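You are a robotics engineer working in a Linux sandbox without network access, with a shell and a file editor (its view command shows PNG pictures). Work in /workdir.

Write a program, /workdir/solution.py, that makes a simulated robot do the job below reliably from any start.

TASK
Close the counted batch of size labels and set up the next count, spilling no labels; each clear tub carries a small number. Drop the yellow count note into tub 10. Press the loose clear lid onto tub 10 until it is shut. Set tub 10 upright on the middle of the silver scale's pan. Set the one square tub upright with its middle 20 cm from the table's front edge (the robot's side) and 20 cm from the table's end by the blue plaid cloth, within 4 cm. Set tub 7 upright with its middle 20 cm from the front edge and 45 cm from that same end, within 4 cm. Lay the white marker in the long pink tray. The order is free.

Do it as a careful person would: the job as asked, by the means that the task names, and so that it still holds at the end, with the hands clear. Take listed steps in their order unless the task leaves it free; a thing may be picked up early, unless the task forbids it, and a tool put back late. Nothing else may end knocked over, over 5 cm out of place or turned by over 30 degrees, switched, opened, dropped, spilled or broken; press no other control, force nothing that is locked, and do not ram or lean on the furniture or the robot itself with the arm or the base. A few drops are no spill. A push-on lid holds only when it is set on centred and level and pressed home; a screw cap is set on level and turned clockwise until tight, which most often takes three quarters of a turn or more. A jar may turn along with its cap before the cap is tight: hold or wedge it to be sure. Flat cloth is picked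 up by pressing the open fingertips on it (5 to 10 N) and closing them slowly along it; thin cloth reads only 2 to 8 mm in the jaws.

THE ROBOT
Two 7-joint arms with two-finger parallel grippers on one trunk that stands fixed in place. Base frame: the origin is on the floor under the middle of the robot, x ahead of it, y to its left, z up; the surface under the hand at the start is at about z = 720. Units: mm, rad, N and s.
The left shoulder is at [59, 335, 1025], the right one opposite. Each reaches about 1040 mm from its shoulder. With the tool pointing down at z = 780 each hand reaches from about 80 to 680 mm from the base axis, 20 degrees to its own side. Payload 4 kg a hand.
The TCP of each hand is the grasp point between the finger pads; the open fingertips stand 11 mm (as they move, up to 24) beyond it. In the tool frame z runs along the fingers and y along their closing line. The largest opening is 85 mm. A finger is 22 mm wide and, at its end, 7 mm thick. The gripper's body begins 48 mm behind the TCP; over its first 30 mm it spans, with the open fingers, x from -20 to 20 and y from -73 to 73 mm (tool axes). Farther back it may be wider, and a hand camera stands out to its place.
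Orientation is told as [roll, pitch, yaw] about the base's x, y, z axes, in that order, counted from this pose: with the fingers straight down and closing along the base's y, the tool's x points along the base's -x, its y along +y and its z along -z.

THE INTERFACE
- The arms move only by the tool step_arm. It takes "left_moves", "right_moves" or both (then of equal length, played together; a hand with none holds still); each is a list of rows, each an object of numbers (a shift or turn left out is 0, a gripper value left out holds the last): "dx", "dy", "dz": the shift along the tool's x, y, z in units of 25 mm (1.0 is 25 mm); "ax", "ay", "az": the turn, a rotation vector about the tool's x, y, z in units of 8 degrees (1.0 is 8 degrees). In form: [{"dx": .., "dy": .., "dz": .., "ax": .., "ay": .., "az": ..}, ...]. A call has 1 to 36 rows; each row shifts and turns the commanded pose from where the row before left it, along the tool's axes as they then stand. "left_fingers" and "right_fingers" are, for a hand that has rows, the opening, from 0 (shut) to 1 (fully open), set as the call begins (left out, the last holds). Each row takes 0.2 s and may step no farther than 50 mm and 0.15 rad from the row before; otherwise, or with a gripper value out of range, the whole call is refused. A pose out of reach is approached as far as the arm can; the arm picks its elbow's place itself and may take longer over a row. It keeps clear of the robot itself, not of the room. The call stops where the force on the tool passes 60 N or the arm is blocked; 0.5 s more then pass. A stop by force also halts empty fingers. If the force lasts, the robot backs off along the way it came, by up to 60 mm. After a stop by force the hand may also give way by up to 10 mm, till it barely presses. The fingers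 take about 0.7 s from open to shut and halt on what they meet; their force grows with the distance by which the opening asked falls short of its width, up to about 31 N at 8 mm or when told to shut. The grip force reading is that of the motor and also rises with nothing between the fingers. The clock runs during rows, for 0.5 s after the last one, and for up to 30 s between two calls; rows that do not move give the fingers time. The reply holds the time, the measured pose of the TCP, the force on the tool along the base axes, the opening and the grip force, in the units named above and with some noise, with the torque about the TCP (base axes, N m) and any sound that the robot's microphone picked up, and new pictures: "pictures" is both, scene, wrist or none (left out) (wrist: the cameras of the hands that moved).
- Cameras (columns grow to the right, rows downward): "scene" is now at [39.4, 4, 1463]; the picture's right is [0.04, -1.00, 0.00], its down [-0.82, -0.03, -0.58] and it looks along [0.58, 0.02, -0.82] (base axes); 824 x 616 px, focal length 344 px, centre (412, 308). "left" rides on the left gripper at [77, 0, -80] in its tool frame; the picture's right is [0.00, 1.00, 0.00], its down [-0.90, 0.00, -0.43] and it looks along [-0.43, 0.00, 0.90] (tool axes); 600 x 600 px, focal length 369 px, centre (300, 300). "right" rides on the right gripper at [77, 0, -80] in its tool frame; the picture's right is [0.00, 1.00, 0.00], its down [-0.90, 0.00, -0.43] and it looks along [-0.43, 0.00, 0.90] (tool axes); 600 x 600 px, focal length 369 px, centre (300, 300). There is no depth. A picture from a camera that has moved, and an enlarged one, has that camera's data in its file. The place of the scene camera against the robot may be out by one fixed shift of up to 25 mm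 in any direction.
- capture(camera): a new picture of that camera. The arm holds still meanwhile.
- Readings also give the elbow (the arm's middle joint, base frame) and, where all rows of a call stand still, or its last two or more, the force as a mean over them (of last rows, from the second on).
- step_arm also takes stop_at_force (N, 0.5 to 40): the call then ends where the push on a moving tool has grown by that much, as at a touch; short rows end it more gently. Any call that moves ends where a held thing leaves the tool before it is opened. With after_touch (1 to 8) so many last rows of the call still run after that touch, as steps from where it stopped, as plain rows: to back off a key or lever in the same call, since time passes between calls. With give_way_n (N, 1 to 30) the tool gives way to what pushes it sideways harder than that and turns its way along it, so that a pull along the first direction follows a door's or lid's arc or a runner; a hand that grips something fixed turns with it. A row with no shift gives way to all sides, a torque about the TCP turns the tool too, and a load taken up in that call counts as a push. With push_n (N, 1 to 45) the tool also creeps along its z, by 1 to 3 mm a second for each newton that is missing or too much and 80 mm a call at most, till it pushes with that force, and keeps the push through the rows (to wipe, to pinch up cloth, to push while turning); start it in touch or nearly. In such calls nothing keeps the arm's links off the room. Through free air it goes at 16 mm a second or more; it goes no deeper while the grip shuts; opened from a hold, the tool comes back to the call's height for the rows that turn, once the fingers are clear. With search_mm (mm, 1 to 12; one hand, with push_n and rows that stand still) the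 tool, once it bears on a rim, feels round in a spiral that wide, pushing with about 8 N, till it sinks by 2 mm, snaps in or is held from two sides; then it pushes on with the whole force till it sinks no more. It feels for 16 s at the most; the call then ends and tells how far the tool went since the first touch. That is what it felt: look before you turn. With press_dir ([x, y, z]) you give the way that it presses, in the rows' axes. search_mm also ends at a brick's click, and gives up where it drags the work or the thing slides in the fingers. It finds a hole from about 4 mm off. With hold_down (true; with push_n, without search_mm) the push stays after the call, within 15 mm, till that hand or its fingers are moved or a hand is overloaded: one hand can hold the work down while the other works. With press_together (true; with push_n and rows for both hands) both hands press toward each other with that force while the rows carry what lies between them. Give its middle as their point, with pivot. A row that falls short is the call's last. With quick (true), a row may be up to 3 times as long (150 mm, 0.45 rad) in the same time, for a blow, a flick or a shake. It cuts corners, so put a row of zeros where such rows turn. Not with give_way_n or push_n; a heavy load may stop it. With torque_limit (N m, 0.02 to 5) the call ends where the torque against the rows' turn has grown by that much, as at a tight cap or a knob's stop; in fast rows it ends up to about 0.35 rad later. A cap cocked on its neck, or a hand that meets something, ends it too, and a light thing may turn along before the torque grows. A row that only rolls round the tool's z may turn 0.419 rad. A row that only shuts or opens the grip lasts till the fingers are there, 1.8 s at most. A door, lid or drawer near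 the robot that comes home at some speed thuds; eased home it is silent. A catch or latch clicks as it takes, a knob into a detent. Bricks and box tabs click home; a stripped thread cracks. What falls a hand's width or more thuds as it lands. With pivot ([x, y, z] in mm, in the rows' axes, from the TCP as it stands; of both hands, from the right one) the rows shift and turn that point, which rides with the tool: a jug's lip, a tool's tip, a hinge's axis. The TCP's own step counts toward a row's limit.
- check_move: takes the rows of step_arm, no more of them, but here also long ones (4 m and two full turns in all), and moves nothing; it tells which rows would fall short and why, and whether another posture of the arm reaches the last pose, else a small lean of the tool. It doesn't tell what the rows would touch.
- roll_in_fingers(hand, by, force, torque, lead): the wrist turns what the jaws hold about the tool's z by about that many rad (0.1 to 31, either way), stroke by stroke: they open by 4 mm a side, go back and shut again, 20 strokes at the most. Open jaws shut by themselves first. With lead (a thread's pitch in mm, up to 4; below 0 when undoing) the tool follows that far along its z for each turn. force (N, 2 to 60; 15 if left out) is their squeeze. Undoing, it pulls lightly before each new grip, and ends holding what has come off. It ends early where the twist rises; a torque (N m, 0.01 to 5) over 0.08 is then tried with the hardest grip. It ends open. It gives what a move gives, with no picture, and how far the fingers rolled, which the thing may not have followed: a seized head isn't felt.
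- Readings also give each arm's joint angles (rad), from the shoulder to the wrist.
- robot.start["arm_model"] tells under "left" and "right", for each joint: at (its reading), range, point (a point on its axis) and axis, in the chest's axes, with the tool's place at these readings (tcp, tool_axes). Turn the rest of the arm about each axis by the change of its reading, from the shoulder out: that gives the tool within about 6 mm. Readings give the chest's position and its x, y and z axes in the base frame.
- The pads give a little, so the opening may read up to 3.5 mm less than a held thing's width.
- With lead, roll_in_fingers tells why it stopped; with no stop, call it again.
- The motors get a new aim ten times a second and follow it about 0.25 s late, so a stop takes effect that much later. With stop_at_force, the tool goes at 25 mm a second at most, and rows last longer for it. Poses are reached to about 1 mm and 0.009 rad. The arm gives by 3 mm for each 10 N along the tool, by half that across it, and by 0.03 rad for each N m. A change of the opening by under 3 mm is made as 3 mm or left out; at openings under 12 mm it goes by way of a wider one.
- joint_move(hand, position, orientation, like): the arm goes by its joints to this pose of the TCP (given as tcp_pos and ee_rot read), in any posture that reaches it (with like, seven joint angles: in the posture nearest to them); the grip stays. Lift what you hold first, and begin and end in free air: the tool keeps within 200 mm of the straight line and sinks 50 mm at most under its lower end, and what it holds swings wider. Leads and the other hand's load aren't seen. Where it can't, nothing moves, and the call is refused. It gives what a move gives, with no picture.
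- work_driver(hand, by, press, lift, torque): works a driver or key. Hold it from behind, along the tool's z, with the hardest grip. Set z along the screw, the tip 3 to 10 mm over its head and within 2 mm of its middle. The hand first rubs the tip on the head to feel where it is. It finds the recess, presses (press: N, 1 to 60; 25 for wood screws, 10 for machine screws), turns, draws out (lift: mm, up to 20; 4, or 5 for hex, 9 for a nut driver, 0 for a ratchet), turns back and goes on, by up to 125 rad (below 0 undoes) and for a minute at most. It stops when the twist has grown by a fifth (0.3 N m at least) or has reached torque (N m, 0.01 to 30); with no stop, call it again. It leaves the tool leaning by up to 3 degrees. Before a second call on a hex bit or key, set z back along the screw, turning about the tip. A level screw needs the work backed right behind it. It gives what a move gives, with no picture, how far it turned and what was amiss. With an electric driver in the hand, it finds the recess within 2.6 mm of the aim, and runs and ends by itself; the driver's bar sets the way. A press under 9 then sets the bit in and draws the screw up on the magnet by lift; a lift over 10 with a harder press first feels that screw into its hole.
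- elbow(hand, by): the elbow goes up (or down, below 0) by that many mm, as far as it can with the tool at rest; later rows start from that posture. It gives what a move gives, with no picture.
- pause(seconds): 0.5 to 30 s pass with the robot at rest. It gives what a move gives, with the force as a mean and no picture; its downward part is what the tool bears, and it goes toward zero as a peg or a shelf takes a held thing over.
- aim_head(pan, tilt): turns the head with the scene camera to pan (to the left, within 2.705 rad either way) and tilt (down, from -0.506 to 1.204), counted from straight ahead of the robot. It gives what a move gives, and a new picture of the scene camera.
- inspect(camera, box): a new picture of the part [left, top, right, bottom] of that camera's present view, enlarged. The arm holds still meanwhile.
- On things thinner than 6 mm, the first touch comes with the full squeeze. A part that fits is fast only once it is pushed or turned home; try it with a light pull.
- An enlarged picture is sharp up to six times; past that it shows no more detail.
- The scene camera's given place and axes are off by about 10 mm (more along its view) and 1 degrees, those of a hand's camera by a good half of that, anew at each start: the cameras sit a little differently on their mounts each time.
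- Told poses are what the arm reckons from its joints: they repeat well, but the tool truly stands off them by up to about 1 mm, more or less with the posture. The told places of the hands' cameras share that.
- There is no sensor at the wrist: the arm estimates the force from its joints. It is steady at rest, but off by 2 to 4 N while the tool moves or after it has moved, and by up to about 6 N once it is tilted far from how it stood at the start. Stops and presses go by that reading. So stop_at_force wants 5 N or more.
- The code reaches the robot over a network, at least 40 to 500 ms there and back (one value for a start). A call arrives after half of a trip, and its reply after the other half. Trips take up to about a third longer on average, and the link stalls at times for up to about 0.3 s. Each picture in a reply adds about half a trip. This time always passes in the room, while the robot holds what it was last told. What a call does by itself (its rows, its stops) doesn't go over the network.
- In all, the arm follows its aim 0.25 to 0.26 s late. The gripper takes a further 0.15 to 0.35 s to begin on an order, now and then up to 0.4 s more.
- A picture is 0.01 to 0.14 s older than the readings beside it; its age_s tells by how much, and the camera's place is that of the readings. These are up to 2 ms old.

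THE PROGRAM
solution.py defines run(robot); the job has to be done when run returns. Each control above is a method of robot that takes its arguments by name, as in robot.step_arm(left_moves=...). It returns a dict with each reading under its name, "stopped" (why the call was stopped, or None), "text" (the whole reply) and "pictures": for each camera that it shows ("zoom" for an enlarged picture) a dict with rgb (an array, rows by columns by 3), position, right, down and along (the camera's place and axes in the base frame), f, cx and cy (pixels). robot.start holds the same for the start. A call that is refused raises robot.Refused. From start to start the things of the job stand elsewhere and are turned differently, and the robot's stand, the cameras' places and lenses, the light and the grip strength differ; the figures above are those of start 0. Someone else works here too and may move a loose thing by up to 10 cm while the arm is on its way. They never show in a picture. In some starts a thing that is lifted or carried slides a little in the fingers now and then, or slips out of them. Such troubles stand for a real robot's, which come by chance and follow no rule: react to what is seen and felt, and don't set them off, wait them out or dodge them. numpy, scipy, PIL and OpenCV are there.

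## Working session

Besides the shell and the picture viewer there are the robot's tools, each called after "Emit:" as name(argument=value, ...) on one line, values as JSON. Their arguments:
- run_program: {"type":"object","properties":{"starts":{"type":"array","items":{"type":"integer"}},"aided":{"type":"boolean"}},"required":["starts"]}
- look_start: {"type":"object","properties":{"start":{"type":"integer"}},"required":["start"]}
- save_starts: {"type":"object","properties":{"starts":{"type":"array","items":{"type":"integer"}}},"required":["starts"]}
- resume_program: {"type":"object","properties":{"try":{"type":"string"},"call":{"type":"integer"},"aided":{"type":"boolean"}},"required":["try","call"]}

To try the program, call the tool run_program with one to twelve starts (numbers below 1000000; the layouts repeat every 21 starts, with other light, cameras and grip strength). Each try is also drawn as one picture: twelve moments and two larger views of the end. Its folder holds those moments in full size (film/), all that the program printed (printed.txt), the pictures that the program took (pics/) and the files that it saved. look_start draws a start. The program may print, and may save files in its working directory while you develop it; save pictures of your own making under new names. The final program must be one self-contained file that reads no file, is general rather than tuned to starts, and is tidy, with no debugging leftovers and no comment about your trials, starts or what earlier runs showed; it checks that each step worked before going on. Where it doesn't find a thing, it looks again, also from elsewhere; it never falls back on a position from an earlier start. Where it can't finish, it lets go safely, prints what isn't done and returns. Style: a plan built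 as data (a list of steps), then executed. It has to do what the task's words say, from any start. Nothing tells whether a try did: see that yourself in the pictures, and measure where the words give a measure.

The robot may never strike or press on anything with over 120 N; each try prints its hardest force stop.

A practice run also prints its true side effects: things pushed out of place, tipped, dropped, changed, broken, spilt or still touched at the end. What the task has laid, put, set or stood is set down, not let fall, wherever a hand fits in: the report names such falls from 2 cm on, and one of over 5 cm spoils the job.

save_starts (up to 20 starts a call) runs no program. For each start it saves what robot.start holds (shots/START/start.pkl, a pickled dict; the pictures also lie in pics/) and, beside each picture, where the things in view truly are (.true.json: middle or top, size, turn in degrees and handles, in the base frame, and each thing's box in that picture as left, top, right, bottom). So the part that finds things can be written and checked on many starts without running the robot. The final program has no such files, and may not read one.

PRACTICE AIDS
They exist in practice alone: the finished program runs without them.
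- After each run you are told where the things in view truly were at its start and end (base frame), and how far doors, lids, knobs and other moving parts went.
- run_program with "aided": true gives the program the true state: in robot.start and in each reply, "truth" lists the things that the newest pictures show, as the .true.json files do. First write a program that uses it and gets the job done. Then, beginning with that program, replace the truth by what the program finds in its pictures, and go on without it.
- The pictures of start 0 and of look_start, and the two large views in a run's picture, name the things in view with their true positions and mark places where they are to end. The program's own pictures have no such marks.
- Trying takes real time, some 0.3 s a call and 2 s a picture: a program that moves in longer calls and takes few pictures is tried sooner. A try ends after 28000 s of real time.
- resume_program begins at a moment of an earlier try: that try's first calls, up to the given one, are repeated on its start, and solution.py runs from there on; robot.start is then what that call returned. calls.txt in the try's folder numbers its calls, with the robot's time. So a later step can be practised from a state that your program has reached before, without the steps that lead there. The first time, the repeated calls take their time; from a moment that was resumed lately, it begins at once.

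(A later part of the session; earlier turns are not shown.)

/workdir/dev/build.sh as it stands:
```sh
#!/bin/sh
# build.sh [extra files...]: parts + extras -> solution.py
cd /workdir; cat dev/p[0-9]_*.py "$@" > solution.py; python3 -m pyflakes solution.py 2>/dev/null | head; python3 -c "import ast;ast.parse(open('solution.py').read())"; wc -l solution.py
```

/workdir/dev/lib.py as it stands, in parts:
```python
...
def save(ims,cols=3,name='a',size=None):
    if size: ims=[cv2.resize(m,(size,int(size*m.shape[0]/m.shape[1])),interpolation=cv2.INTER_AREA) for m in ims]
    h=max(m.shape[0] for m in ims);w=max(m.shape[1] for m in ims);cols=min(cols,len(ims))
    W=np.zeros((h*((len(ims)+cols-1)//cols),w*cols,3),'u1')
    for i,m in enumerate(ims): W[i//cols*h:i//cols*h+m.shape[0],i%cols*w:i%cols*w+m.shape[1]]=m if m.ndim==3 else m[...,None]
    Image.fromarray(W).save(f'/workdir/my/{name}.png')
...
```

Emit:
resume_program(try="095_start63003", call=302)

```text
start 63003: the program ran to its end; ended at 889 s after 114 calls; force stops 0; side effects: none; picture: runs/102_start63003/film.png
truly, at the start (base frame, mm): count note middle [490.0, 310.0, 721.0], its own corners [[461.0, 323.0, 722.0], [476.0, 282.0, 722.0], [519.0, 297.0, 720.0], [504.0, 338.0, 720.0]], 100% lying open; number 10 tub middle [378.0, 97.0, 749.0], turned -96.0 degrees; kitchen scale pan top [438.0, -250.0, 738.0], turned -90.0 degrees; marker pen middle [684.0, 58.0, 727.0], turned -37.0 degrees; pen tray top [576.0, -185.0, 724.0], turned -90.0 degrees; number 7 tub middle [778.0, -34.0, 742.0], turned -101.0 degrees; square number 8 tub middle [699.0, 257.0, 756.0], turned -90.0 degrees; xxxl size label middle [642.0, 232.0, 728.0], its own corners [[648.0, 244.0, 730.0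], [636.0, 244.0, 725.0], [635.0, 220.0, 726.0], [648.0, 220.0, 733.0]], 100% lying open; xxxl size label middle [650.0, 264.0, 729.0], its own corners [[659.0, 274.0, 730.0], [645.0, 277.0, 729.0], [641.0, 253.0, 728.0], [654.0, 251.0, 730.0]], 100% lying open; xxxl size label middle [647.0, 293.0, 727.0], its own corners [[653.0, 306.0, 725.0], [639.0, 304.0, 725.0], [642.0, 280.0, 727.0], [656.0, 282.0, 728.0]], 100% lying open; xxxl size label middle [655.0, 286.0, 730.0], its own corners [[659.0, 272.0, 731.0], [668.0, 282.0, 733.0], [652.0, 299.0, 728.0], [642.0, 289.0, 728.0]], 100% lying open; xxxl size label middle [657.0, 258.0, 731.0], its own corners [[649.0, 247.0, 732.0], [643.0, 260.0, 732.0], [665.0, 269.0, 730.0], [671.0, 256.0, 730.0]], 100% lying open; xxxl size label middle [648.0, 224.0, 729.0], its own corners [[644.0, 237.0, 727.0], [657.0, 235.0, 731.0], [653.0, 211.0, 731.0], [640.0, 213.0, 728.0]], 100% lying open; xxxl size label middle [650.0, 283.0, 726.0], its own corners [[662.0, 275.0, 726.0], [649.0, 269.0, 728.0], [639.0, 290.0, 725.0], [652.0, 296.0, 726.0]], 100% lying open; xxl size label middle [651.0, 248.0, 727.0], its own corners [[653.0, 234.0, 726.0], [640.0, 240.0, 725.0], [649.0, 262.0, 728.0], [662.0, 256.0, 728.0]], 100% lying open; xxxl size label middle [661.0, 257.0, 732.0], its own corners [[648.0, 255.0, 733.0], [657.0, 244.0, 734.0], [675.0, 260.0, 730.0], [665.0, 271.0, 731.0]], 100% lying open
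truly, at the end (base frame, mm): count note middle [482.0, -221.0, 760.0], its own corners [[458.0, -231.0, 742.0], [501.0, -241.0, 745.0], [506.0, -211.0, 779.0], [463.0, -201.0, 777.0]], 76% lying open; number 10 tub middle [436.0, -245.0, 767.0], turned -89.0 degrees; kitchen scale pan top [438.0, -250.0, 738.0], turned -90.0 degrees; marker pen middle [577.0, -190.0, 731.0], turned 0.0 degrees; pen tray top [575.0, -185.0, 724.0], turned -90.0 degrees; number 7 tub middle [483.0, 98.0, 742.0], turned -90.0 degrees; square number 8 tub middle [483.0, 350.0, 756.0], turned -90.0 degrees; xxxl size label middle [452.0, 399.0, 728.0], its own corners [[441.0, 408.0, 727.0], [439.0, 394.0, 728.0], [462.0, 390.0, 729.0], [465.0, 404.0, 728.0]], 100% lying open; xxxl size label middle [470.0, 404.0, 729.0], its own corners [[458.0, 410.0, 729.0], [458.0, 397.0, 730.0], [482.0, 397.0, 728.0], [481.0, 411.0, 727.0]], 100% lying open; xxxl size label middle [456.0, 395.0, 727.0], its own corners [[468.0, 389.0, 728.0], [457.0, 381.0, 727.0], [443.0, 401.0, 726.0], [455.0, 409.0, 726.0]], 100% lying open; xxxl size label middle [466.0, 390.0, 730.0], its own corners [[480.0, 389.0, 730.0], [472.0, 377.0, 729.0], [452.0, 391.0, 731.0], [460.0, 403.0, 732.0]], 100% lying open; xxxl size label middle [436.0, 386.0, 727.0], its own corners [[441.0, 399.0, 725.0], [427.0, 396.0, 725.0], [431.0, 373.0, 727.0], [445.0, 375.0, 728.0]], 100% lying open; xxxl size label middle [444.0, 379.0, 730.0], its own corners [[447.0, 366.0, 731.0], [457.0, 376.0, 732.0], [440.0, 393.0, 728.0], [430.0, 382.0, 728.0]], 100% lying open; xxxl size label middle [456.0, 391.0, 726.0], its own corners [[445.0, 398.0, 726.0], [444.0, 384.0, 726.0], [468.0, 384.0, 726.0], [468.0, 398.0, 726.0]], 100% lying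 open; xxxl size label middle [491.0, 401.0, 730.0], its own corners [[503.0, 408.0, 729.0], [491.0, 414.0, 725.0], [479.0, 393.0, 730.0], [491.0, 388.0, 734.0]], 100% lying open; xxxl size label middle [452.0, 377.0, 729.0], its own corners [[461.0, 367.0, 729.0], [465.0, 380.0, 730.0], [442.0, 387.0, 728.0], [438.0, 374.0, 729.0]], 100% lying open
truly, parts that move: kitchen scale tare button slides from 0 (shut) to 2 (open) mm: -0 at the start, -0 to -0 on the way, -0 at the end
[55] drop at [641.7 -20.  814. ]
[56] set tub 7 in its place: dropped on purpose
[76] drop at [525.9 -22.9 812.6]
[77] set tub 7 in its place: dropped on purpose
[88] set tub 7 in its place: tub 7 is no longer where it was
[114] All steps are done.
calls 114 cpu 34
```

```bash
cd /workdir && cp dev/final_v3.py solution.py; grep -n "set tub 7" -A130 runs/102*/log.txt | cut -c1-170 | grep -v "joint\|step_ l [0-9]*  \[" | head -70
```

```text
38:[37] ===== set tub 7 in its place
40-[39] t750 step_ r 1  [728.1 -53.2 895.4] [  -0.   15. -160.] w 85.2 F [2.0, 1.2, -0.5] 
41-[40]    fit tub 7 [778.7 -34.4 762.4] yaw -10.9 tilt 0.0 s 1.00 v 1.00 
43-[43]    number 7
46-[46] t769 step_ l 1 {'left_fingers': 0.24} [681.9 -15.8 899.6] [-11.   0.  79.] w 20.0 F [1.2, -1.1, 0.5] 
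48-[48]    fit tub 7 [778.2 -34.3 762.4] yaw -10.7 tilt 0.0 s 0.99 v 0.94 
50-[50] t774 step_ l 4 {'stop_at_force': 8} [701.5 -20.4 779.6] [-11.   0.  79.] w 20.0 F [1.0, 0.0, 0.2] 
51-[51] t776 step_ l 1 {'left_fingers': 0.13} [701.4 -20.1 779.4] [-11.   0.  79.] w 11.2 F [1.0, 0.1, 0.3] 
52-[52] t777 step_ l 1 {'left_fingers': 0.0} [701.4 -20.2 779.4] [-11.   0.  79.] w 7.2 F [1.0, 0.0, 0.2] 
56-[55] PRINT drop at [641.7 -20.  814. ]
57-[56] t783 step_ l 1 {'left_fingers': 0.24} [641.7 -20.3 813.6] [-11.   0.  79.] w 20.0 F [1.1, -0.6, -0.4] 
58:[56] PRINT set tub 7 in its place: dropped on purpose
61-[59] t789 step_ l 1 {'left_fingers': 1.0} [708.8  19.  899.9] [  0.  15. 100.] w 85.2 F [0.0, -1.2, 0.0] 
63-[61]    fit tub 7 [713.3 -37.4 762.4] yaw -11.1 tilt 0.0 s 0.84 v 0.97 
64-[61]    fit tub 7 [713.4 -37.3 762.4] yaw -11.1 tilt 0.0 s 0.86 v 0.97 
65-[61]    fit tub 7 [ 828.8 -132.7  762.4] yaw -90.1 tilt 0.0 s 0.64 v 0.56 
66-[61]    fit tub 7 [ 828.  -132.5  763.1] yaw -89.8 tilt 0.8 s 0.61 v 0.56 
69-[65]    number 7
71-[67] t802 step_ l 1 {'left_fingers': 0.24} [616.7 -18.5 900.1] [-11.   0.  79.] w 19.6 F [2.2, -2.0, -0.8] 
73-[69]    fit tub 7 [713.1 -38.2 762.4] yaw -11.2 tilt 0.0 s 0.59 v 0.91 
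74-[69]    fit tub 7 [712.8 -38.2 765.9] yaw -11.3 tilt 5.7 s 1.00 v 0.94 
76-[71] t808 step_ l 4 {'stop_at_force': 8} [635.7 -24.8 780.6] [-12.  -6.  79.] w 19.6 F [1.7, 0.8, -0.4] 
77-[72] t809 step_ l 1 {'left_fingers': 0.13} [635.9 -24.4 781.4] [-12.  -6.  79.] w 10.8 F [1.6, -0.1, -0.7] 
78-[73] t810 step_ l 1 {'left_fingers': 0.0} [635.9 -24.4 781.4] [-12.  -6.  79.] w 7.2 F [1.6, 0.0, -0.7] 
82-[76] PRINT drop at [525.9 -22.9 812.6]
83-[77] t816 step_ l 1 {'left_fingers': 0.24} [525.8 -22.7 812.1] [-11.  -1.  79.] w 20.0 F [2.1, -1.6, 0.1] 
84:[77] PRINT set tub 7 in its place: dropped on purpose
86-[79] t820 step_ l 1 {'left_fingers': 1.0} [514.  -20.6 900.2] [-11.  -1.  79.] w 84.8 F [0.5, -1.6, 0.0] 
88-[81]    fit tub 7 [603.5 -38.4 762.4] yaw -10.8 tilt 0.0 s 0.56 v 1.00 
89-[81]    fit tub 7 [604.5 -31.6 762.4] yaw -10.9 tilt 0.0 s 0.63 v 1.00 
90-[81]    fit tub 7 [609.1 -34.6 771.5] yaw -9.2 tilt 7.9 s 1.00 v 1.00 
91-[81]    fit tub 7 [628.6 -63.4 762.4] yaw 78.7 tilt 0.0 s 0.41 v 1.00 
92-[81]    fit tub 7 [627.7 -61.2 768.8] yaw 78.2 tilt 8.2 s 0.52 v 0.99 
94-[84]    number 7
97-[87] t838 step_ r 1 {'right_fingers': 0.24} [529.7 -19.4 908.7] [  3.  -1. -99.] w 20.0 F [0.5, 2.6, -0.1] 
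98-[88]    fit tub 7 [611.5 -33.  771.2] yaw -4.5 tilt 7.9 s 0.28 v 0.95 
99-[88]    fit tub 7 [615.4 -30.2 770.9] yaw -3.3 tilt 11.0 s 0.51 v 0.95 
100:[88] PRINT set tub 7 in its place: tub 7 is no longer where it was
101-[89] t841 step_ r 1 {'right_fingers': 1.0} [529.7 -19.5 908.7] [  3.  -1. -99.] w 84.8 F [0.5, 2.6, -0.1] 
102-[90] t843 step_ r 3  [600.9 -88.3 904.2] [   0.   15. -100.] w 84.8 F [0.2, 1.9, 1.3] 
103-[91]    fit tub 7 [609.4 -33.1 771.5] yaw -10.0 tilt 7.9 s 0.09 v 1.00 
104-[91]    fit tub 7 [619.9 -16.  762.4] yaw -2.0 tilt 0.0 s 0.62 v 1.00 
105-[91]    fit tub 7 [625.1 -18.8 770.7] yaw 0.0 tilt 6.8 s 1.00 v 1.00 
106-[91]    fit tub 7 [ 613.  -148.3  762.4] yaw -89.9 tilt 0.0 s 0.47 v 1.00 
107-[91]    fit tub 7 [ 614.3 -144.5  766.4] yaw -89.4 tilt 2.9 s 0.49 v 1.00 
108-[92] t846 step_ r 1 {'right_fingers': 0.24} [600.5 -87.7 904.2] [   0.   15. -100.] w 19.6 F [0.1, 2.0, 1.4] 
109-[93] t847 step_ r 3  [541.9 -19.1 907.3] [  4.  -0. -90.] w 19.6 F [1.5, 2.4, 0.6] 
110-[94]    fit tub 7 [627.  -18.7 770.5] yaw -0.1 tilt 6.8 s 1.00 v 1.00 
111-[95] t849 step_ r 3  [549.1 -16.7 831. ] [  4.   0. -90.] w 19.6 F [1.6, 0.6, -0.2] 
112-[96] t851 step_ r 4 {'stop_at_force': 8} [552.3 -19.  796.6] [  4.  -0. -90.] w 19.6 F [1.7, 1.0, -0.6] 
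113-[97] t853 step_ r 1 {'right_fingers': 0.13} [552.3 -19.  796.5] [  4.  -0. -90.] w 10.4 F [1.7, 1.0, -0.6] 
114-[98] t854 step_ r 1 {'right_fingers': 0.0} [552.3 -19.  796.4] [  4.  -0. -90.] w 7.2 F [1.6, 0.9, -0.6] 
115-[99] t855 step_ r 1  [552.3 -19.  796.4] [  4.  -0. -90.] w 7.2 F [1.7, 0.9, -0.6] 
116-[100] t857 step_ r 4  [549.  -18.9 814.4] [ 11.  -0. -90.] w 7.2 F [2.0, 0.9, -2.6] 
117-[101] t861 step_ r 14  [404.2  98.1 814.3] [ 11.   0. -90.] w 7.2 F [0.6, 1.6, -2.4] 
118-[102] t865 step_ r 14 {'stop_at_force': 5} [403.8  97.4 779.8] [ 11.  -0. -90.] w 7.2 F [1.5, 2.6, 0.8] ["stopped in row 14 (right hand): the force on the tool change
119-[103] t867 step_ r 1 {'right_fingers': 0.24} [403.9  97.4 779.8] [ 11.  -0. -90.] w 20.0 F [1.7, 2.5, 1.1] 
120-[104] t868 step_ r 1  [403.9  97.4 779.9] [ 11.  -0. -90.] w 20.0 F [1.8, 2.5, 1.1] 
121-[105] t869 step_ r 4  [397.7  97.9 809.4] [ 11.  -0. -90.] w 20.0 F [1.7, 0.2, 0.0] 
122-[106] t872 step_ r 3  [386.3  98.5 899.1] [ 11.  -0. -90.] w 20.0 F [-1.1, 1.1, 0.2] 
124-[108] t880 step_ r 1 {'right_fingers': 1.0} [ 400.4 -519.8 1039.5] [ -0.   0. -90.] w 85.2 F [0.5, 0.8, 0.0] 
127-[111]    fit tub 7 [482.4  97.6 762.4] yaw 0.4 tilt 0.0 s 1.00 v 1.00 
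128:[111] ===== set tub 7 in its place
129-[112]    fit tub 7 [482.5  97.6 762.4] yaw 0.4 tilt 0.0 s 1.00 v 1.00 
130-[112] ===== take the hands away
133-[114] PRINT All steps are done.
```

```bash
cd /workdir && python3 - <<'E'
import glob
from PIL import Image
fs=sorted(f for f in glob.glob('runs/102*/pics/*.png') if 'left' in f[-10:] or 'right' in f[-10:])
o=Image.new('RGB',(1800,600))
for i,f in enumerate((fs[-7],fs[-4],fs[-1])): o.paste(Image.open(f).convert('RGB'),(600*i,0))
o.save('my/a.png')
E
dev/build.sh; cp solution.py dev/final_v4.py; diff dev/final_v3.py dev/final_v4.py; awk 'length>100' solution.py | wc -l
```

```text
1615 solution.py
1098c1098
< HEAP = 25.0                 # the labels in a tub lie up to this high over the table
---
> HEAP = 35.5                 # the labels in a tub lie up to this high over the table
1120c1120
<         yield Grip(tips_at(half * out + depth * axes[:, 2], axes), 25, (3, 11), cost)
---
>         yield Grip(tips_at(half * out + depth * axes[:, 2], axes), 20, (3, 11), cost)
0
```

View /workdir/my/a.png

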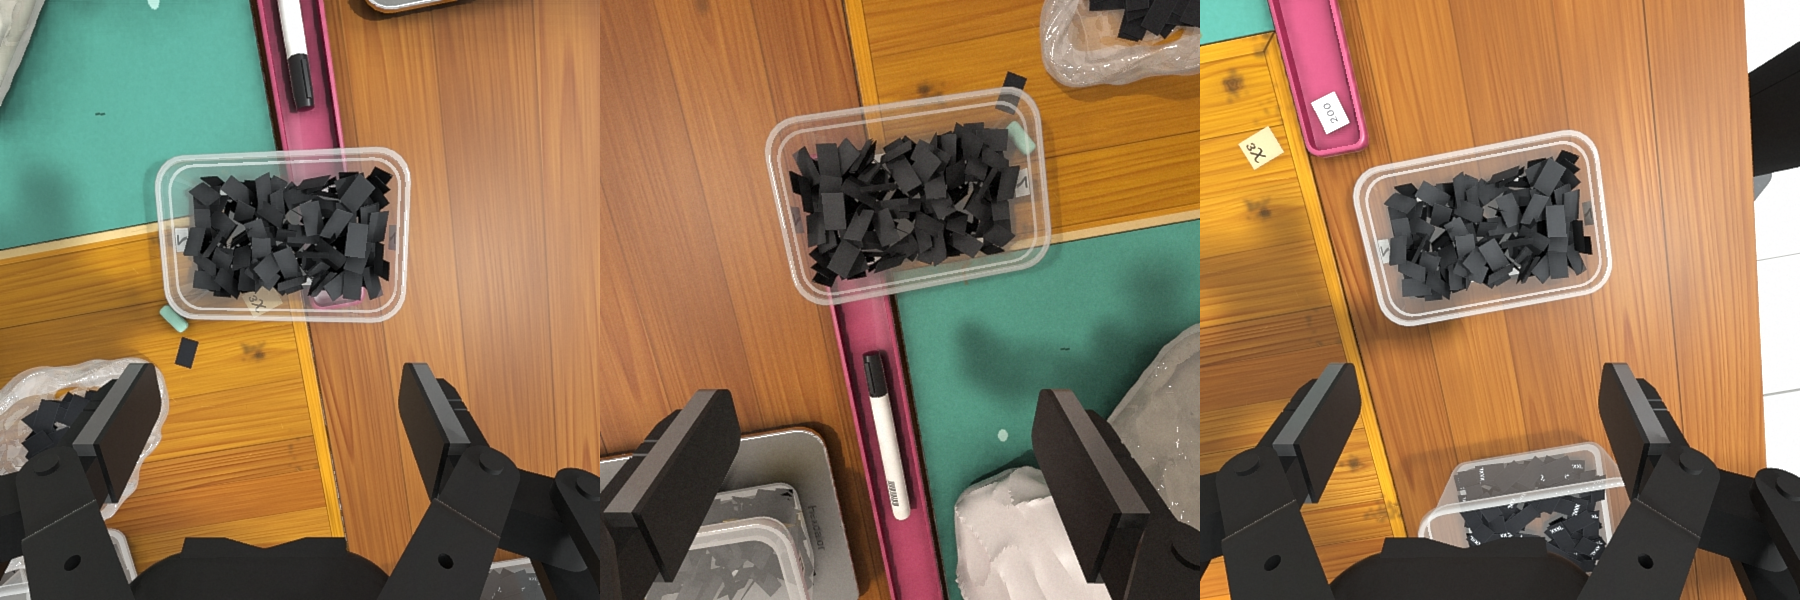

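Emit:
run_program(starts=[84003,84019,84000,84018,84008,84013])

```text
start 84003: the program ran to its end; ended at 611 s after 311 calls; force stops 0; side effects: none; picture: runs/103_start84003/film.png
truly, at the start (base frame, mm): count note middle [490.0, 310.0, 721.0], its own corners [[461.0, 323.0, 722.0], [476.0, 282.0, 722.0], [519.0, 297.0, 720.0], [504.0, 338.0, 720.0]], 100% lying open; number 10 tub middle [378.0, 97.0, 749.0], turned -96.0 degrees; kitchen scale pan top [438.0, -250.0, 738.0], turned -90.0 degrees; marker pen middle [684.0, 58.0, 727.0], turned -37.0 degrees; pen tray top [575.0, -185.0, 724.0], turned -90.0 degrees; number 7 tub middle [778.0, -34.0, 742.0], turned -101.0 degrees; square number 8 tub middle [700.0, 256.0, 756.0], turned -90.0 degrees; long pink tray middle [575.0, -185.0, 725.0], turned -90.0 degrees; kitchen scale middle [420.0, -250.0, 729.0], turned -90.0 degrees; tub lid middle [450.0, -70.0, 723.0], turned -90.0 degrees; count slip middle [576.0, -3.0, 724.0], its own corners [[565.0, 5.0, 725.0], [570.0, -16.0, 725.0], [588.0, -12.0, 725.0], [583.0, 10.0, 725.0]], 100% lying open; filled mailing bag middle [670.0, -363.0, 765.0]; kitchen scale tare button middle [334.0, -305.0, 739.0], slid to -0.0 (shut 0.0, open 2.0); tape tag middle [633.0, 10.0, 721.0], turned -72.0 degrees; xxxl size label middle [642.0, 232.0, 728.0], its own corners [[649.0, 244.0, 730.0], [636.0, 243.0, 725.0], [635.0, 220.0, 726.0], [648.0, 220.0, 733.0]], 100% lying open; xxxl size label middle [650.0, 264.0, 729.0], its own corners [[659.0, 274.0, 730.0], [645.0, 277.0, 729.0], [641.0, 253.0, 728.0], [654.0, 251.0, 730.0]], 100% lying open
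truly, at the end (base frame, mm): count note middle [398.0, -264.0, 744.0], its own corners [[373.0, -284.0, 746.0], [417.0, -289.0, 743.0], [422.0, -244.0, 745.0], [378.0, -239.0, 748.0]], 100% lying open; number 10 tub middle [438.0, -250.0, 767.0], turned -90.0 degrees; kitchen scale pan top [438.0, -250.0, 738.0], turned -90.0 degrees; marker pen middle [572.0, -189.0, 731.0], turned 1.0 degrees; pen tray top [573.0, -185.0, 724.0], turned -90.0 degrees; number 7 tub middle [482.0, 100.0, 742.0], turned -101.0 degrees; square number 8 tub middle [482.0, 349.0, 756.0], turned -90.0 degrees; xxxl size label middle [447.0, 398.0, 728.0], its own corners [[437.0, 407.0, 727.0], [434.0, 394.0, 728.0], [457.0, 389.0, 729.0], [460.0, 403.0, 728.0]], 100% lying open; xxxl size label middle [465.0, 403.0, 729.0], its own corners [[452.0, 409.0, 729.0], [453.0, 395.0, 730.0], [477.0, 397.0, 728.0], [476.0, 411.0, 727.0]], 100% lying open; xxxl size label middle [447.0, 351.0, 750.0], its own corners [[433.0, 348.0, 751.0], [443.0, 338.0, 751.0], [460.0, 354.0, 748.0], [451.0, 364.0, 749.0]], 100% lying open; xxxl size label middle [460.0, 389.0, 730.0], its own corners [[474.0, 388.0, 730.0], [466.0, 376.0, 729.0], [447.0, 390.0, 731.0], [455.0, 402.0, 732.0]], 100% lying open; xxxl size label middle [431.0, 386.0, 727.0], its own corners [[436.0, 398.0, 725.0], [422.0, 396.0, 725.0], [425.0, 373.0, 727.0], [439.0, 375.0, 728.0]], 100% lying open; xxxl size label middle [438.0, 379.0, 730.0], its own corners [[442.0, 365.0, 731.0], [451.0, 375.0, 733.0], [435.0, 392.0, 728.0], [425.0, 382.0, 728.0]], 100% lying open; xxxl size label middle [485.0, 396.0, 731.0], its own corners [[496.0, 404.0, 730.0], [483.0, 409.0, 726.0], [474.0, 387.0, 731.0], [487.0, 383.0, 735.0]], 100%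 lying open; xxxl size label middle [452.0, 390.0, 726.0], its own corners [[440.0, 398.0, 726.0], [439.0, 384.0, 726.0], [463.0, 383.0, 726.0], [464.0, 397.0, 726.0]], 100% lying open; xxxl size label middle [471.0, 392.0, 727.0], its own corners [[467.0, 378.0, 728.0], [480.0, 382.0, 727.0], [475.0, 405.0, 727.0], [461.0, 402.0, 728.0]], 100% lying open
truly, parts that move: kitchen scale tare button slides from 0 (shut) to 2 (open) mm: -0 at the start, -0 to -0 on the way, -0 at the end
All steps are done.

start 84019: the program ran to its end; ended at 591 s after 329 calls; force stops 0; side effects: none; picture: runs/103_start84019/film.png
truly, at the start (base frame, mm): count note middle [540.0, 310.0, 721.0], its own corners [[511.0, 323.0, 722.0], [526.0, 282.0, 722.0], [569.0, 297.0, 720.0], [554.0, 338.0, 720.0]], 100% lying open; number 10 tub middle [465.0, 86.0, 749.0], turned -118.0 degrees; kitchen scale pan top [488.0, -250.0, 738.0], turned -90.0 degrees; marker pen middle [734.0, 58.0, 727.0], turned -37.0 degrees; pen tray top [625.0, -185.0, 724.0], turned -90.0 degrees; number 7 tub middle [828.0, -34.0, 742.0], turned -101.0 degrees; square number 8 tub middle [750.0, 256.0, 756.0], turned -90.0 degrees; kitchen scale middle [470.0, -250.0, 729.0], turned -90.0 degrees; tub lid middle [500.0, -70.0, 723.0], turned -90.0 degrees; long pink tray middle [625.0, -185.0, 725.0], turned -90.0 degrees; kitchen scale tare button middle [384.0, -305.0, 739.0], slid to -0.0 (shut 0.0, open 2.0); count slip middle [626.0, -3.0, 724.0], its own corners [[615.0, 5.0, 725.0], [620.0, -16.0, 725.0], [638.0, -12.0, 725.0], [633.0, 10.0, 725.0]], 100% lying open; xxxl size label middle [692.0, 232.0, 728.0], its own corners [[699.0, 244.0, 730.0], [686.0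, 243.0, 725.0], [685.0, 220.0, 726.0], [698.0, 220.0, 733.0]], 100% lying open; xxxl size label middle [698.0, 224.0, 729.0], its own corners [[694.0, 237.0, 727.0], [707.0, 235.0, 731.0], [703.0, 211.0, 731.0], [690.0, 213.0, 728.0]], 100% lying open; filled mailing bag middle [720.0, -363.0, 765.0]; xxxl size label middle [700.0, 264.0, 729.0], its own corners [[709.0, 274.0, 730.0], [695.0, 277.0, 729.0], [691.0, 253.0, 728.0], [704.0, 251.0, 730.0]], 100% lying open
truly, at the end (base frame, mm): count note middle [511.0, -247.0, 749.0], its own corners [[497.0, -219.0, 754.0], [538.0, -231.0, 742.0], [525.0, -275.0, 742.0], [485.0, -263.0, 754.0]], 100% lying open; number 10 tub middle [489.0, -250.0, 767.0], turned -90.0 degrees; kitchen scale pan top [488.0, -250.0, 738.0], turned -90.0 degrees; marker pen middle [624.0, -189.0, 731.0], turned 0.0 degrees; pen tray top [622.0, -186.0, 724.0], turned -91.0 degrees; number 7 tub middle [532.0, 99.0, 742.0], turned -101.0 degrees; square number 8 tub middle [534.0, 349.0, 756.0], turned -90.0 degrees; xxxl size label middle [498.0, 399.0, 728.0], its own corners [[488.0, 408.0, 726.0], [485.0, 394.0, 727.0], [508.0, 390.0, 729.0], [511.0, 403.0, 728.0]], 100% lying open; xxxl size label middle [482.0, 386.0, 727.0], its own corners [[486.0, 399.0, 725.0], [473.0, 396.0, 725.0], [477.0, 373.0, 727.0], [490.0, 375.0, 728.0]], 100% lying open; xxxl size label middle [488.0, 380.0, 730.0], its own corners [[492.0, 366.0, 731.0], [501.0, 377.0, 732.0], [484.0, 393.0, 728.0], [475.0, 383.0, 728.0]], 100% lying open; xxxl size label middle [516.0, 404.0, 729.0], its own corners [[503.0, 410.0, 729.0], [504.0, 396.0, 730.0], [528.0, 398.0, 728.0], [527.0, 411.0, 727.0]], 100% lying open; xxxl size label middle [502.0,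 395.0, 727.0], its own corners [[514.0, 388.0, 728.0], [502.0, 381.0, 727.0], [490.0, 401.0, 726.0], [501.0, 408.0, 726.0]], 100% lying open; xxxl size label middle [512.0, 390.0, 730.0], its own corners [[526.0, 389.0, 730.0], [518.0, 377.0, 729.0], [498.0, 391.0, 731.0], [506.0, 402.0, 732.0]], 100% lying open; xxxl size label middle [502.0, 391.0, 726.0], its own corners [[490.0, 398.0, 726.0], [490.0, 384.0, 726.0], [514.0, 384.0, 726.0], [514.0, 398.0, 726.0]], 100% lying open; xxxl size label middle [484.0, 375.0, 726.0], its own corners [[496.0, 367.0, 726.0], [483.0, 361.0, 728.0], [473.0, 383.0, 725.0], [486.0, 389.0, 726.0]], 100% lying open; xxxl size label middle [497.0, 377.0, 729.0], its own corners [[507.0, 366.0, 729.0], [511.0, 380.0, 730.0], [488.0, 387.0, 728.0], [484.0, 373.0, 729.0]], 100% lying open
truly, parts that move: kitchen scale tare button slides from 0 (shut) to 2 (open) mm: -0 at the start, -0 to -0 on the way, -0 at the end
All steps are done.

start 84000: the program ran to its end; ended at 606 s after 311 calls; force stops 0; side effects: none; picture: runs/103_start84000/film.png
truly, at the start (base frame, mm): count note middle [490.0, 260.0, 721.0], its own corners [[461.0, 273.0, 722.0], [476.0, 232.0, 722.0], [519.0, 247.0, 720.0], [504.0, 288.0, 720.0]], 100% lying open; number 10 tub middle [490.0, 40.0, 749.0], turned -90.0 degrees; kitchen scale pan top [438.0, -300.0, 738.0], turned -90.0 degrees; marker pen middle [684.0, 8.0, 727.0], turned -37.0 degrees; pen tray top [575.0, -299.0, 724.0], turned 92.0 degrees; number 7 tub middle [778.0, -84.0, 742.0], turned -101.0 degrees; square number 8 tub middle [700.0, 206.0, 756.0], turned -90.0 degrees; tub lid middle [450.0, -120.0, 723.0], turned -90.0 degrees; kitchen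 scale middle [420.0, -300.0, 729.0], turned -90.0 degrees; long pink tray middle [575.0, -299.0, 725.0], turned 92.0 degrees; xxxl size label middle [647.0, 243.0, 727.0], its own corners [[653.0, 256.0, 725.0], [639.0, 254.0, 725.0], [642.0, 230.0, 727.0], [656.0, 232.0, 728.0]], 100% lying open; xxxl size label middle [650.0, 214.0, 729.0], its own corners [[659.0, 224.0, 730.0], [645.0, 227.0, 729.0], [641.0, 203.0, 728.0], [654.0, 201.0, 730.0]], 100% lying open; xxxl size label middle [655.0, 236.0, 730.0], its own corners [[659.0, 222.0, 731.0], [668.0, 232.0, 733.0], [652.0, 249.0, 728.0], [642.0, 239.0, 728.0]], 100% lying open; xxxl size label middle [642.0, 182.0, 728.0], its own corners [[648.0, 194.0, 730.0], [636.0, 193.0, 725.0], [635.0, 170.0, 726.0], [648.0, 170.0, 733.0]], 100% lying open; xxxl size label middle [657.0, 208.0, 731.0], its own corners [[649.0, 197.0, 732.0], [643.0, 209.0, 732.0], [665.0, 219.0, 730.0], [671.0, 206.0, 730.0]], 100% lying open; xxxl size label middle [661.0, 207.0, 732.0], its own corners [[648.0, 205.0, 733.0], [657.0, 194.0, 734.0], [675.0, 210.0, 730.0], [665.0, 221.0, 731.0]], 100% lying open
truly, at the end (base frame, mm): count note middle [392.0, -278.0, 774.0], its own corners [[417.0, -293.0, 761.0], [413.0, -256.0, 784.0], [368.0, -263.0, 788.0], [372.0, -300.0, 765.0]], 97% lying open; number 10 tub middle [438.0, -301.0, 767.0], turned -91.0 degrees; kitchen scale pan top [438.0, -300.0, 738.0], turned -90.0 degrees; marker pen middle [575.0, -298.0, 731.0], turned 2.0 degrees; pen tray top [575.0, -299.0, 724.0], turned 92.0 degrees; number 7 tub middle [486.0, 48.0, 742.0], turned -101.0 degrees; square number 8 tub middle [486.0, 298.0, 756.0], turned -90.0 degrees; tub lid middle [439.0, -302.0, 796.0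], turned -90.0 degrees; kitchen scale tare button middle [334.0, -355.0, 739.0], slid to -0.0 (shut 0.0, open 2.0); xxxl size label middle [468.0, 352.0, 729.0], its own corners [[455.0, 358.0, 729.0], [456.0, 344.0, 730.0], [480.0, 345.0, 728.0], [479.0, 359.0, 727.0]], 100% lying open; xxxl size label middle [450.0, 347.0, 728.0], its own corners [[440.0, 356.0, 726.0], [437.0, 343.0, 727.0], [460.0, 338.0, 729.0], [463.0, 352.0, 728.0]], 100% lying open; count slip middle [580.0, -481.0, 724.0], its own corners [[592.0, -489.0, 725.0], [586.0, -468.0, 725.0], [568.0, -473.0, 725.0], [575.0, -494.0, 725.0]], 100% lying open; xxxl size label middle [486.0, 348.0, 730.0], its own corners [[498.0, 357.0, 729.0], [485.0, 362.0, 726.0], [475.0, 340.0, 731.0], [488.0, 335.0, 734.0]], 100% lying open; xxxl size label middle [463.0, 337.0, 730.0], its own corners [[477.0, 337.0, 730.0], [469.0, 325.0, 729.0], [450.0, 338.0, 731.0], [457.0, 350.0, 732.0]], 100% lying open; xxxl size label middle [433.0, 334.0, 727.0], its own corners [[438.0, 347.0, 725.0], [424.0, 345.0, 725.0], [428.0, 321.0, 727.0], [442.0, 323.0, 728.0]], 100% lying open; xxxl size label middle [497.0, 353.0, 729.0], its own corners [[507.0, 362.0, 727.0], [510.0, 349.0, 732.0], [487.0, 343.0, 731.0], [484.0, 356.0, 726.0]], 100% lying open
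truly, parts that move: kitchen scale tare button slides from 0 (shut) to 2 (open) mm: -0 at the start, -0 to -0 on the way, -0 at the end
All steps are done.

start 84018: the program ran to its end; ended at 870 s after 437 calls; force stops 0; side effects: none; picture: runs/103_start84018/film.png
truly, at the start (base frame, mm): count note middle [540.0, 310.0, 721.0], its own corners [[511.0, 323.0, 722.0], [526.0, 282.0, 722.0], [569.0, 297.0, 720.0], [554.0, 338.0, 720.0]], 100% lying open; number 10 tub middle [487.0, 102.0, 749.0], turned -87.0 degrees; kitchen scale pan top [488.0, -250.0, 738.0], turned -90.0 degrees; marker pen middle [734.0, 58.0, 727.0], turned -37.0 degrees; pen tray top [625.0, -185.0, 724.0], turned -90.0 degrees; number 7 tub middle [828.0, -34.0, 742.0], turned -101.0 degrees; work table top [715.0, -300.0, 720.0], turned -90.0 degrees; square number 8 tub middle [750.0, 256.0, 756.0], turned -90.0 degrees; tub lid middle [500.0, -70.0, 723.0], turned -90.0 degrees; kitchen scale middle [470.0, -250.0, 729.0], turned -90.0 degrees; kitchen scale tare button middle [384.0, -305.0, 739.0], slid to -0.0 (shut 0.0, open 2.0); long pink tray middle [625.0, -185.0, 725.0], turned -90.0 degrees; count slip middle [626.0, -3.0, 724.0], its own corners [[615.0, 5.0, 725.0], [620.0, -16.0, 725.0], [638.0, -12.0, 725.0], [633.0, 10.0, 725.0]], 100% lying open; xxxl size label middle [698.0, 293.0, 727.0], its own corners [[703.0, 306.0, 725.0], [689.0, 304.0, 725.0], [692.0, 280.0, 727.0], [706.0, 282.0, 728.0]], 100% lying open; xxxl size label middle [700.0, 264.0, 729.0], its own corners [[709.0, 274.0, 730.0], [695.0, 277.0, 729.0], [691.0, 253.0, 728.0], [704.0, 251.0, 730.0]], 100% lying open; xxxl size label middle [692.0, 232.0,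 728.0], its own corners [[699.0, 244.0, 730.0], [686.0, 243.0, 725.0], [685.0, 220.0, 726.0], [698.0, 220.0, 733.0]], 100% lying open
truly, at the end (base frame, mm): count note middle [443.0, -256.0, 756.0], its own corners [[468.0, -242.0, 742.0], [464.0, -277.0, 769.0], [418.0, -271.0, 769.0], [423.0, -237.0, 742.0]], 93% lying open; number 10 tub middle [487.0, -248.0, 767.0], turned -91.0 degrees; kitchen scale pan top [488.0, -250.0, 738.0], turned -90.0 degrees; marker pen middle [623.0, -188.0, 731.0], turned 0.0 degrees; pen tray top [622.0, -185.0, 724.0], turned -90.0 degrees; number 7 tub middle [532.0, 97.0, 742.0], turned -101.0 degrees; work table top [715.0, -300.0, 720.0], turned -90.0 degrees; square number 8 tub middle [533.0, 348.0, 756.0], turned -91.0 degrees; xxxl size label middle [498.0, 398.0, 728.0], its own corners [[488.0, 407.0, 727.0], [485.0, 394.0, 728.0], [509.0, 389.0, 729.0], [512.0, 402.0, 728.0]], 100% lying open; xxxl size label middle [488.0, 379.0, 730.0], its own corners [[492.0, 366.0, 731.0], [502.0, 376.0, 732.0], [485.0, 392.0, 728.0], [475.0, 382.0, 728.0]], 100% lying open; xxxl size label middle [516.0, 403.0, 729.0], its own corners [[504.0, 409.0, 729.0], [504.0, 395.0, 730.0], [528.0, 396.0, 728.0], [528.0, 410.0, 727.0]], 100% lying open; xxxl size label middle [512.0, 389.0, 730.0], its own corners [[526.0, 387.0, 730.0], [518.0, 376.0, 729.0], [498.0, 390.0, 731.0], [506.0, 401.0, 732.0]], 100% lying open; xxxl size label middle [535.0, 399.0, 730.0], its own corners [[546.0, 407.0, 729.0], [534.0, 412.0, 725.0], [523.0, 391.0, 731.0], [536.0, 386.0, 734.0]], 100% lying open; xxxl size label middle [484.0, 356.0, 729.0], its own corners [[493.0, 366.0, 730.0], [479.0, 369.0, 728.0], [475.0, 345.0, 728.0], [489.0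, 343.0, 731.0]], 100% lying open; xxxl size label middle [521.0, 377.0, 731.0], its own corners [[507.0, 380.0, 731.0], [516.0, 390.0, 732.0], [535.0, 375.0, 730.0], [526.0, 364.0, 730.0]], 100% lying open; xxxl size label middle [494.0, 350.0, 731.0], its own corners [[486.0, 339.0, 732.0], [480.0, 352.0, 732.0], [502.0, 361.0, 729.0], [508.0, 348.0, 729.0]], 100% lying open
truly, parts that move: kitchen scale tare button slides from 0 (shut) to 2 (open) mm: -0 at the start, -0 to -0 on the way, -0 at the end
set tub 7 in its place: what the left hand held has left its fingers
All steps are done.

start 84008: the program ran to its end; ended at 562 s after 312 calls; force stops 0; side effects: none; picture: runs/103_start84008/film.png
truly, at the start (base frame, mm): count note middle [590.0, 310.0, 721.0], its own corners [[561.0, 323.0, 722.0], [576.0, 281.0, 722.0], [619.0, 297.0, 720.0], [604.0, 338.0, 720.0]], 100% lying open; number 10 tub middle [487.0, 70.0, 749.0], turned 99.0 degrees; kitchen scale pan top [538.0, -250.0, 738.0], turned -90.0 degrees; marker pen middle [784.0, 58.0, 727.0], turned -37.0 degrees; pen tray top [675.0, -185.0, 724.0], turned -90.0 degrees; number 7 tub middle [878.0, -34.0, 742.0], turned -101.0 degrees; work table top [765.0, -300.0, 720.0], turned -90.0 degrees; square number 8 tub middle [800.0, 256.0, 756.0], turned -90.0 degrees; tub lid middle [550.0, -70.0, 723.0], turned -90.0 degrees; kitchen scale middle [520.0, -250.0, 729.0], turned -90.0 degrees; kitchen scale tare button middle [434.0, -305.0, 739.0], slid to -0.0 (shut 0.0, open 2.0); xxxl size label middle [742.0, 232.0, 728.0], its own corners [[749.0, 244.0, 730.0], [736.0, 243.0, 725.0], [735.0, 220.0, 726.0], [748.0, 220.0, 733.0]], 100% lying open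; xxxl size label middle [750.0, 264.0, 729.0], its own corners [[759.0, 274.0, 730.0], [745.0, 277.0, 729.0], [741.0, 253.0, 728.0], [754.0, 251.0, 730.0]], 100% lying open; long pink tray middle [675.0, -185.0, 725.0], turned -90.0 degrees; xxxl size label middle [748.0, 293.0, 727.0], its own corners [[753.0, 306.0, 725.0], [739.0, 304.0, 725.0], [742.0, 280.0, 727.0], [756.0, 282.0, 728.0]], 100% lying open; xxxl size label middle [748.0, 224.0, 729.0], its own corners [[744.0, 237.0, 727.0], [757.0, 235.0, 731.0], [753.0, 211.0, 731.0], [740.0, 213.0, 728.0]], 100% lying open
truly, at the end (base frame, mm): count note middle [553.0, -294.0, 766.0], its own corners [[530.0, -292.0, 745.0], [574.0, -291.0, 742.0], [577.0, -298.0, 787.0], [533.0, -299.0, 790.0]], 25% lying open; number 10 tub middle [537.0, -253.0, 767.0], turned 90.0 degrees; kitchen scale pan top [538.0, -250.0, 738.0], turned -90.0 degrees; marker pen middle [676.0, -185.0, 731.0], turned 0.0 degrees; pen tray top [675.0, -185.0, 724.0], turned -90.0 degrees; number 7 tub middle [581.0, 100.0, 742.0], turned -101.0 degrees; work table top [765.0, -300.0, 720.0], turned -90.0 degrees; square number 8 tub middle [584.0, 348.0, 756.0], turned -90.0 degrees; xxxl size label middle [531.0, 385.0, 727.0], its own corners [[536.0, 398.0, 725.0], [522.0, 395.0, 725.0], [526.0, 372.0, 727.0], [540.0, 374.0, 728.0]], 100% lying open; xxxl size label middle [548.0, 398.0, 728.0], its own corners [[538.0, 407.0, 726.0], [535.0, 394.0, 728.0], [558.0, 389.0, 729.0], [561.0, 402.0, 728.0]], 100% lying open; xxxl size label middle [538.0, 379.0, 730.0], its own corners [[541.0, 366.0, 731.0], [551.0, 376.0, 732.0], [534.0, 392.0, 728.0], [525.0, 383.0, 728.0]], 100% lying open; xxxl size label middle [552.0, 394.0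, 727.0], its own corners [[564.0, 387.0, 728.0], [552.0, 380.0, 727.0], [540.0, 400.0, 726.0], [551.0, 408.0, 726.0]], 100% lying open; xxxl size label middle [534.0, 375.0, 726.0], its own corners [[546.0, 367.0, 726.0], [533.0, 361.0, 728.0], [523.0, 382.0, 725.0], [535.0, 388.0, 726.0]], 100% lying open; kitchen scale tare button middle [434.0, -305.0, 739.0], slid to -0.0 (shut 0.0, open 2.0); xxxl size label middle [566.0, 403.0, 729.0], its own corners [[553.0, 409.0, 729.0], [554.0, 395.0, 730.0], [578.0, 396.0, 728.0], [577.0, 410.0, 727.0]], 100% lying open; xxxl size label middle [552.0, 390.0, 726.0], its own corners [[541.0, 397.0, 726.0], [540.0, 383.0, 726.0], [564.0, 383.0, 726.0], [564.0, 397.0, 726.0]], 100% lying open
truly, parts that move: kitchen scale tare button slides from 0 (shut) to 2 (open) mm: -0 at the start, -0 to -0 on the way, -0 at the end
All steps are done.

start 84013: the program ran to its end; ended at 517 s after 297 calls; force stops 0; side effects: none; picture: runs/103_start84013/film.png
truly, at the start (base frame, mm): count note middle [540.0, 210.0, 721.0], its own corners [[511.0, 223.0, 722.0], [526.0, 182.0, 722.0], [569.0, 197.0, 720.0], [554.0, 238.0, 720.0]], 100% lying open; number 10 tub middle [505.0, -27.0, 749.0], turned 98.0 degrees; kitchen scale pan top [488.0, -350.0, 738.0], turned -90.0 degrees; marker pen middle [734.0, -42.0, 727.0], turned -37.0 degrees; pen tray top [625.0, -285.0, 724.0], turned -90.0 degrees; number 7 tub middle [828.0, -134.0, 742.0], turned -101.0 degrees; square number 8 tub middle [750.0, 156.0, 756.0], turned -90.0 degrees; xxxl size label middle [692.0, 132.0, 728.0], its own corners [[698.0, 144.0, 730.0], [686.0, 143.0, 725.0], [685.0, 120.0, 726.0], [698.0, 120.0, 733.0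]], 100% lying open; xxxl size label middle [700.0, 164.0, 729.0], its own corners [[709.0, 174.0, 730.0], [695.0, 177.0, 729.0], [691.0, 153.0, 728.0], [704.0, 151.0, 730.0]], 100% lying open; xxxl size label middle [698.0, 124.0, 729.0], its own corners [[694.0, 137.0, 727.0], [707.0, 135.0, 731.0], [703.0, 111.0, 731.0], [690.0, 113.0, 728.0]], 100% lying open; xxl size label middle [701.0, 148.0, 727.0], its own corners [[703.0, 134.0, 726.0], [690.0, 140.0, 725.0], [699.0, 162.0, 728.0], [712.0, 156.0, 728.0]], 100% lying open; xxxl size label middle [699.0, 126.0, 728.0], its own corners [[709.0, 117.0, 730.0], [712.0, 131.0, 730.0], [690.0, 135.0, 725.0], [687.0, 122.0, 725.0]], 100% lying open; xxxl size label middle [707.0, 158.0, 731.0], its own corners [[699.0, 147.0, 732.0], [693.0, 159.0, 732.0], [715.0, 169.0, 730.0], [721.0, 156.0, 730.0]], 100% lying open; xxxl size label middle [697.0, 193.0, 727.0], its own corners [[703.0, 206.0, 725.0], [689.0, 204.0, 725.0], [692.0, 180.0, 727.0], [706.0, 182.0, 728.0]], 100% lying open; xxxl size label middle [705.0, 186.0, 730.0], its own corners [[709.0, 172.0, 731.0], [718.0, 182.0, 733.0], [702.0, 199.0, 728.0], [692.0, 189.0, 728.0]], 100% lying open; xxxl size label middle [700.0, 182.0, 726.0], its own corners [[712.0, 174.0, 726.0], [699.0, 169.0, 728.0], [689.0, 190.0, 725.0], [702.0, 196.0, 726.0]], 100% lying open
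truly, at the end (base frame, mm): count note middle [534.0, -334.0, 765.0], its own corners [[555.0, -356.0, 757.0], [514.0, -358.0, 772.0], [512.0, -312.0, 772.0], [553.0, -311.0, 757.0]], 100% lying open; number 10 tub middle [488.0, -352.0, 767.0], turned 91.0 degrees; kitchen scale pan top [488.0, -350.0, 738.0], turned -90.0 degrees; marker pen middle [626.0, -285.0, 731.0], turned 0.0 degrees; pen tray top [625.0, -285.0, 724.0], turned -90.0 degrees; number 7 tub middle [531.0, -2.0, 742.0], turned -101.0 degrees; square number 8 tub middle [533.0, 248.0, 756.0], turned -90.0 degrees; tub lid middle [488.0, -352.0, 795.0], turned -90.0 degrees; kitchen scale tare button middle [384.0, -405.0, 739.0], slid to -0.0 (shut 0.0, open 2.0); kitchen scale middle [470.0, -350.0, 729.0], turned -90.0 degrees; xxxl size label middle [497.0, 298.0, 728.0], its own corners [[487.0, 307.0, 726.0], [484.0, 293.0, 728.0], [508.0, 288.0, 729.0], [510.0, 302.0, 728.0]], 100% lying open; xxxl size label middle [514.0, 303.0, 729.0], its own corners [[502.0, 309.0, 729.0], [503.0, 295.0, 730.0], [527.0, 297.0, 728.0], [526.0, 311.0, 727.0]], 100% lying open; xxxl size label middle [481.0, 284.0, 727.0], its own corners [[486.0, 297.0, 725.0], [472.0, 295.0, 725.0], [476.0, 272.0, 727.0], [490.0, 274.0, 728.0]], 100% lying open; xxxl size label middle [511.0, 288.0, 730.0], its own corners [[525.0, 287.0, 730.0], [517.0, 276.0, 729.0], [497.0, 289.0, 731.0], [505.0, 301.0, 732.0]], 100% lying open; xxxl size label middle [487.0, 279.0, 730.0], its own corners [[491.0, 265.0, 731.0], [501.0, 275.0, 732.0], [484.0, 292.0, 728.0], [474.0, 282.0, 728.0]], 100% lying open; xxxl size label middle [502.0, 289.0, 726.0], its own corners [[490.0, 296.0, 726.0], [490.0, 282.0, 726.0], [514.0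, 282.0, 726.0], [514.0, 296.0, 726.0]], 100% lying open
truly, parts that move: kitchen scale tare button slides from 0 (shut) to 2 (open) mm: -0 at the start, -0 to -0 on the way, -0 at the end
All steps are done.
```

```bash
cd /workdir && cat > dev/ends.py <<'E'
# ends.py prefix: the last hand pictures of each try (tub on scale, square tub, tub 7) -> my/a.png
import sys,glob,json
from PIL import Image, ImageDraw
runs=sorted(sum((glob.glob(f'/workdir/runs/{p}*') for p in sys.argv[1:]),[]))
S=360
o=Image.new('RGB',(S*len(runs),S*3))
for i,r in enumerate(runs):
    fs=sorted(f for f in glob.glob(r+'/pics/*.png') if 'left' in f[-10:] or 'right' in f[-10:])
    for j,f in enumerate(fs[-3:]):
        m=Image.open(f).convert('RGB').crop((100,40,500,440)).resize((S,S),Image.LANCZOS); ImageDraw.Draw(m).text((4,4),r[-5:],fill=(255,255,0)); o.paste(m,(i*S,j*S))
o.save('/workdir/my/a.png')
E
python3 dev/ends.py 103; ls runs/103_start84018/pics/*.png | xargs -n1 basename | tail -42 | tr '\n' ' '
```

```text
343_right.png 345_right.png 347_right.png 350_right.png 352_right.png 354_right.png 356_right.png 358_right.png 360_right.png 362_right.png 365_right.png 367_right.png 369_right.png 371_right.png 373_right.png 375_right.png 376_right.png 378_right.png 380_right.png 383_right.png 385_right.png 389_right.png 391_right.png 394_left.png 397_left.png 413_left.png 416_left.png 419_left.png 420_zoom.png 424_left.png 439_left.png 441_left.png 443_left.png 444_zoom.png 448_left.png 465_left.png 468_right.png 471_right.png 475_right.png 477_right.png 480_left.png 483_left.png 
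```

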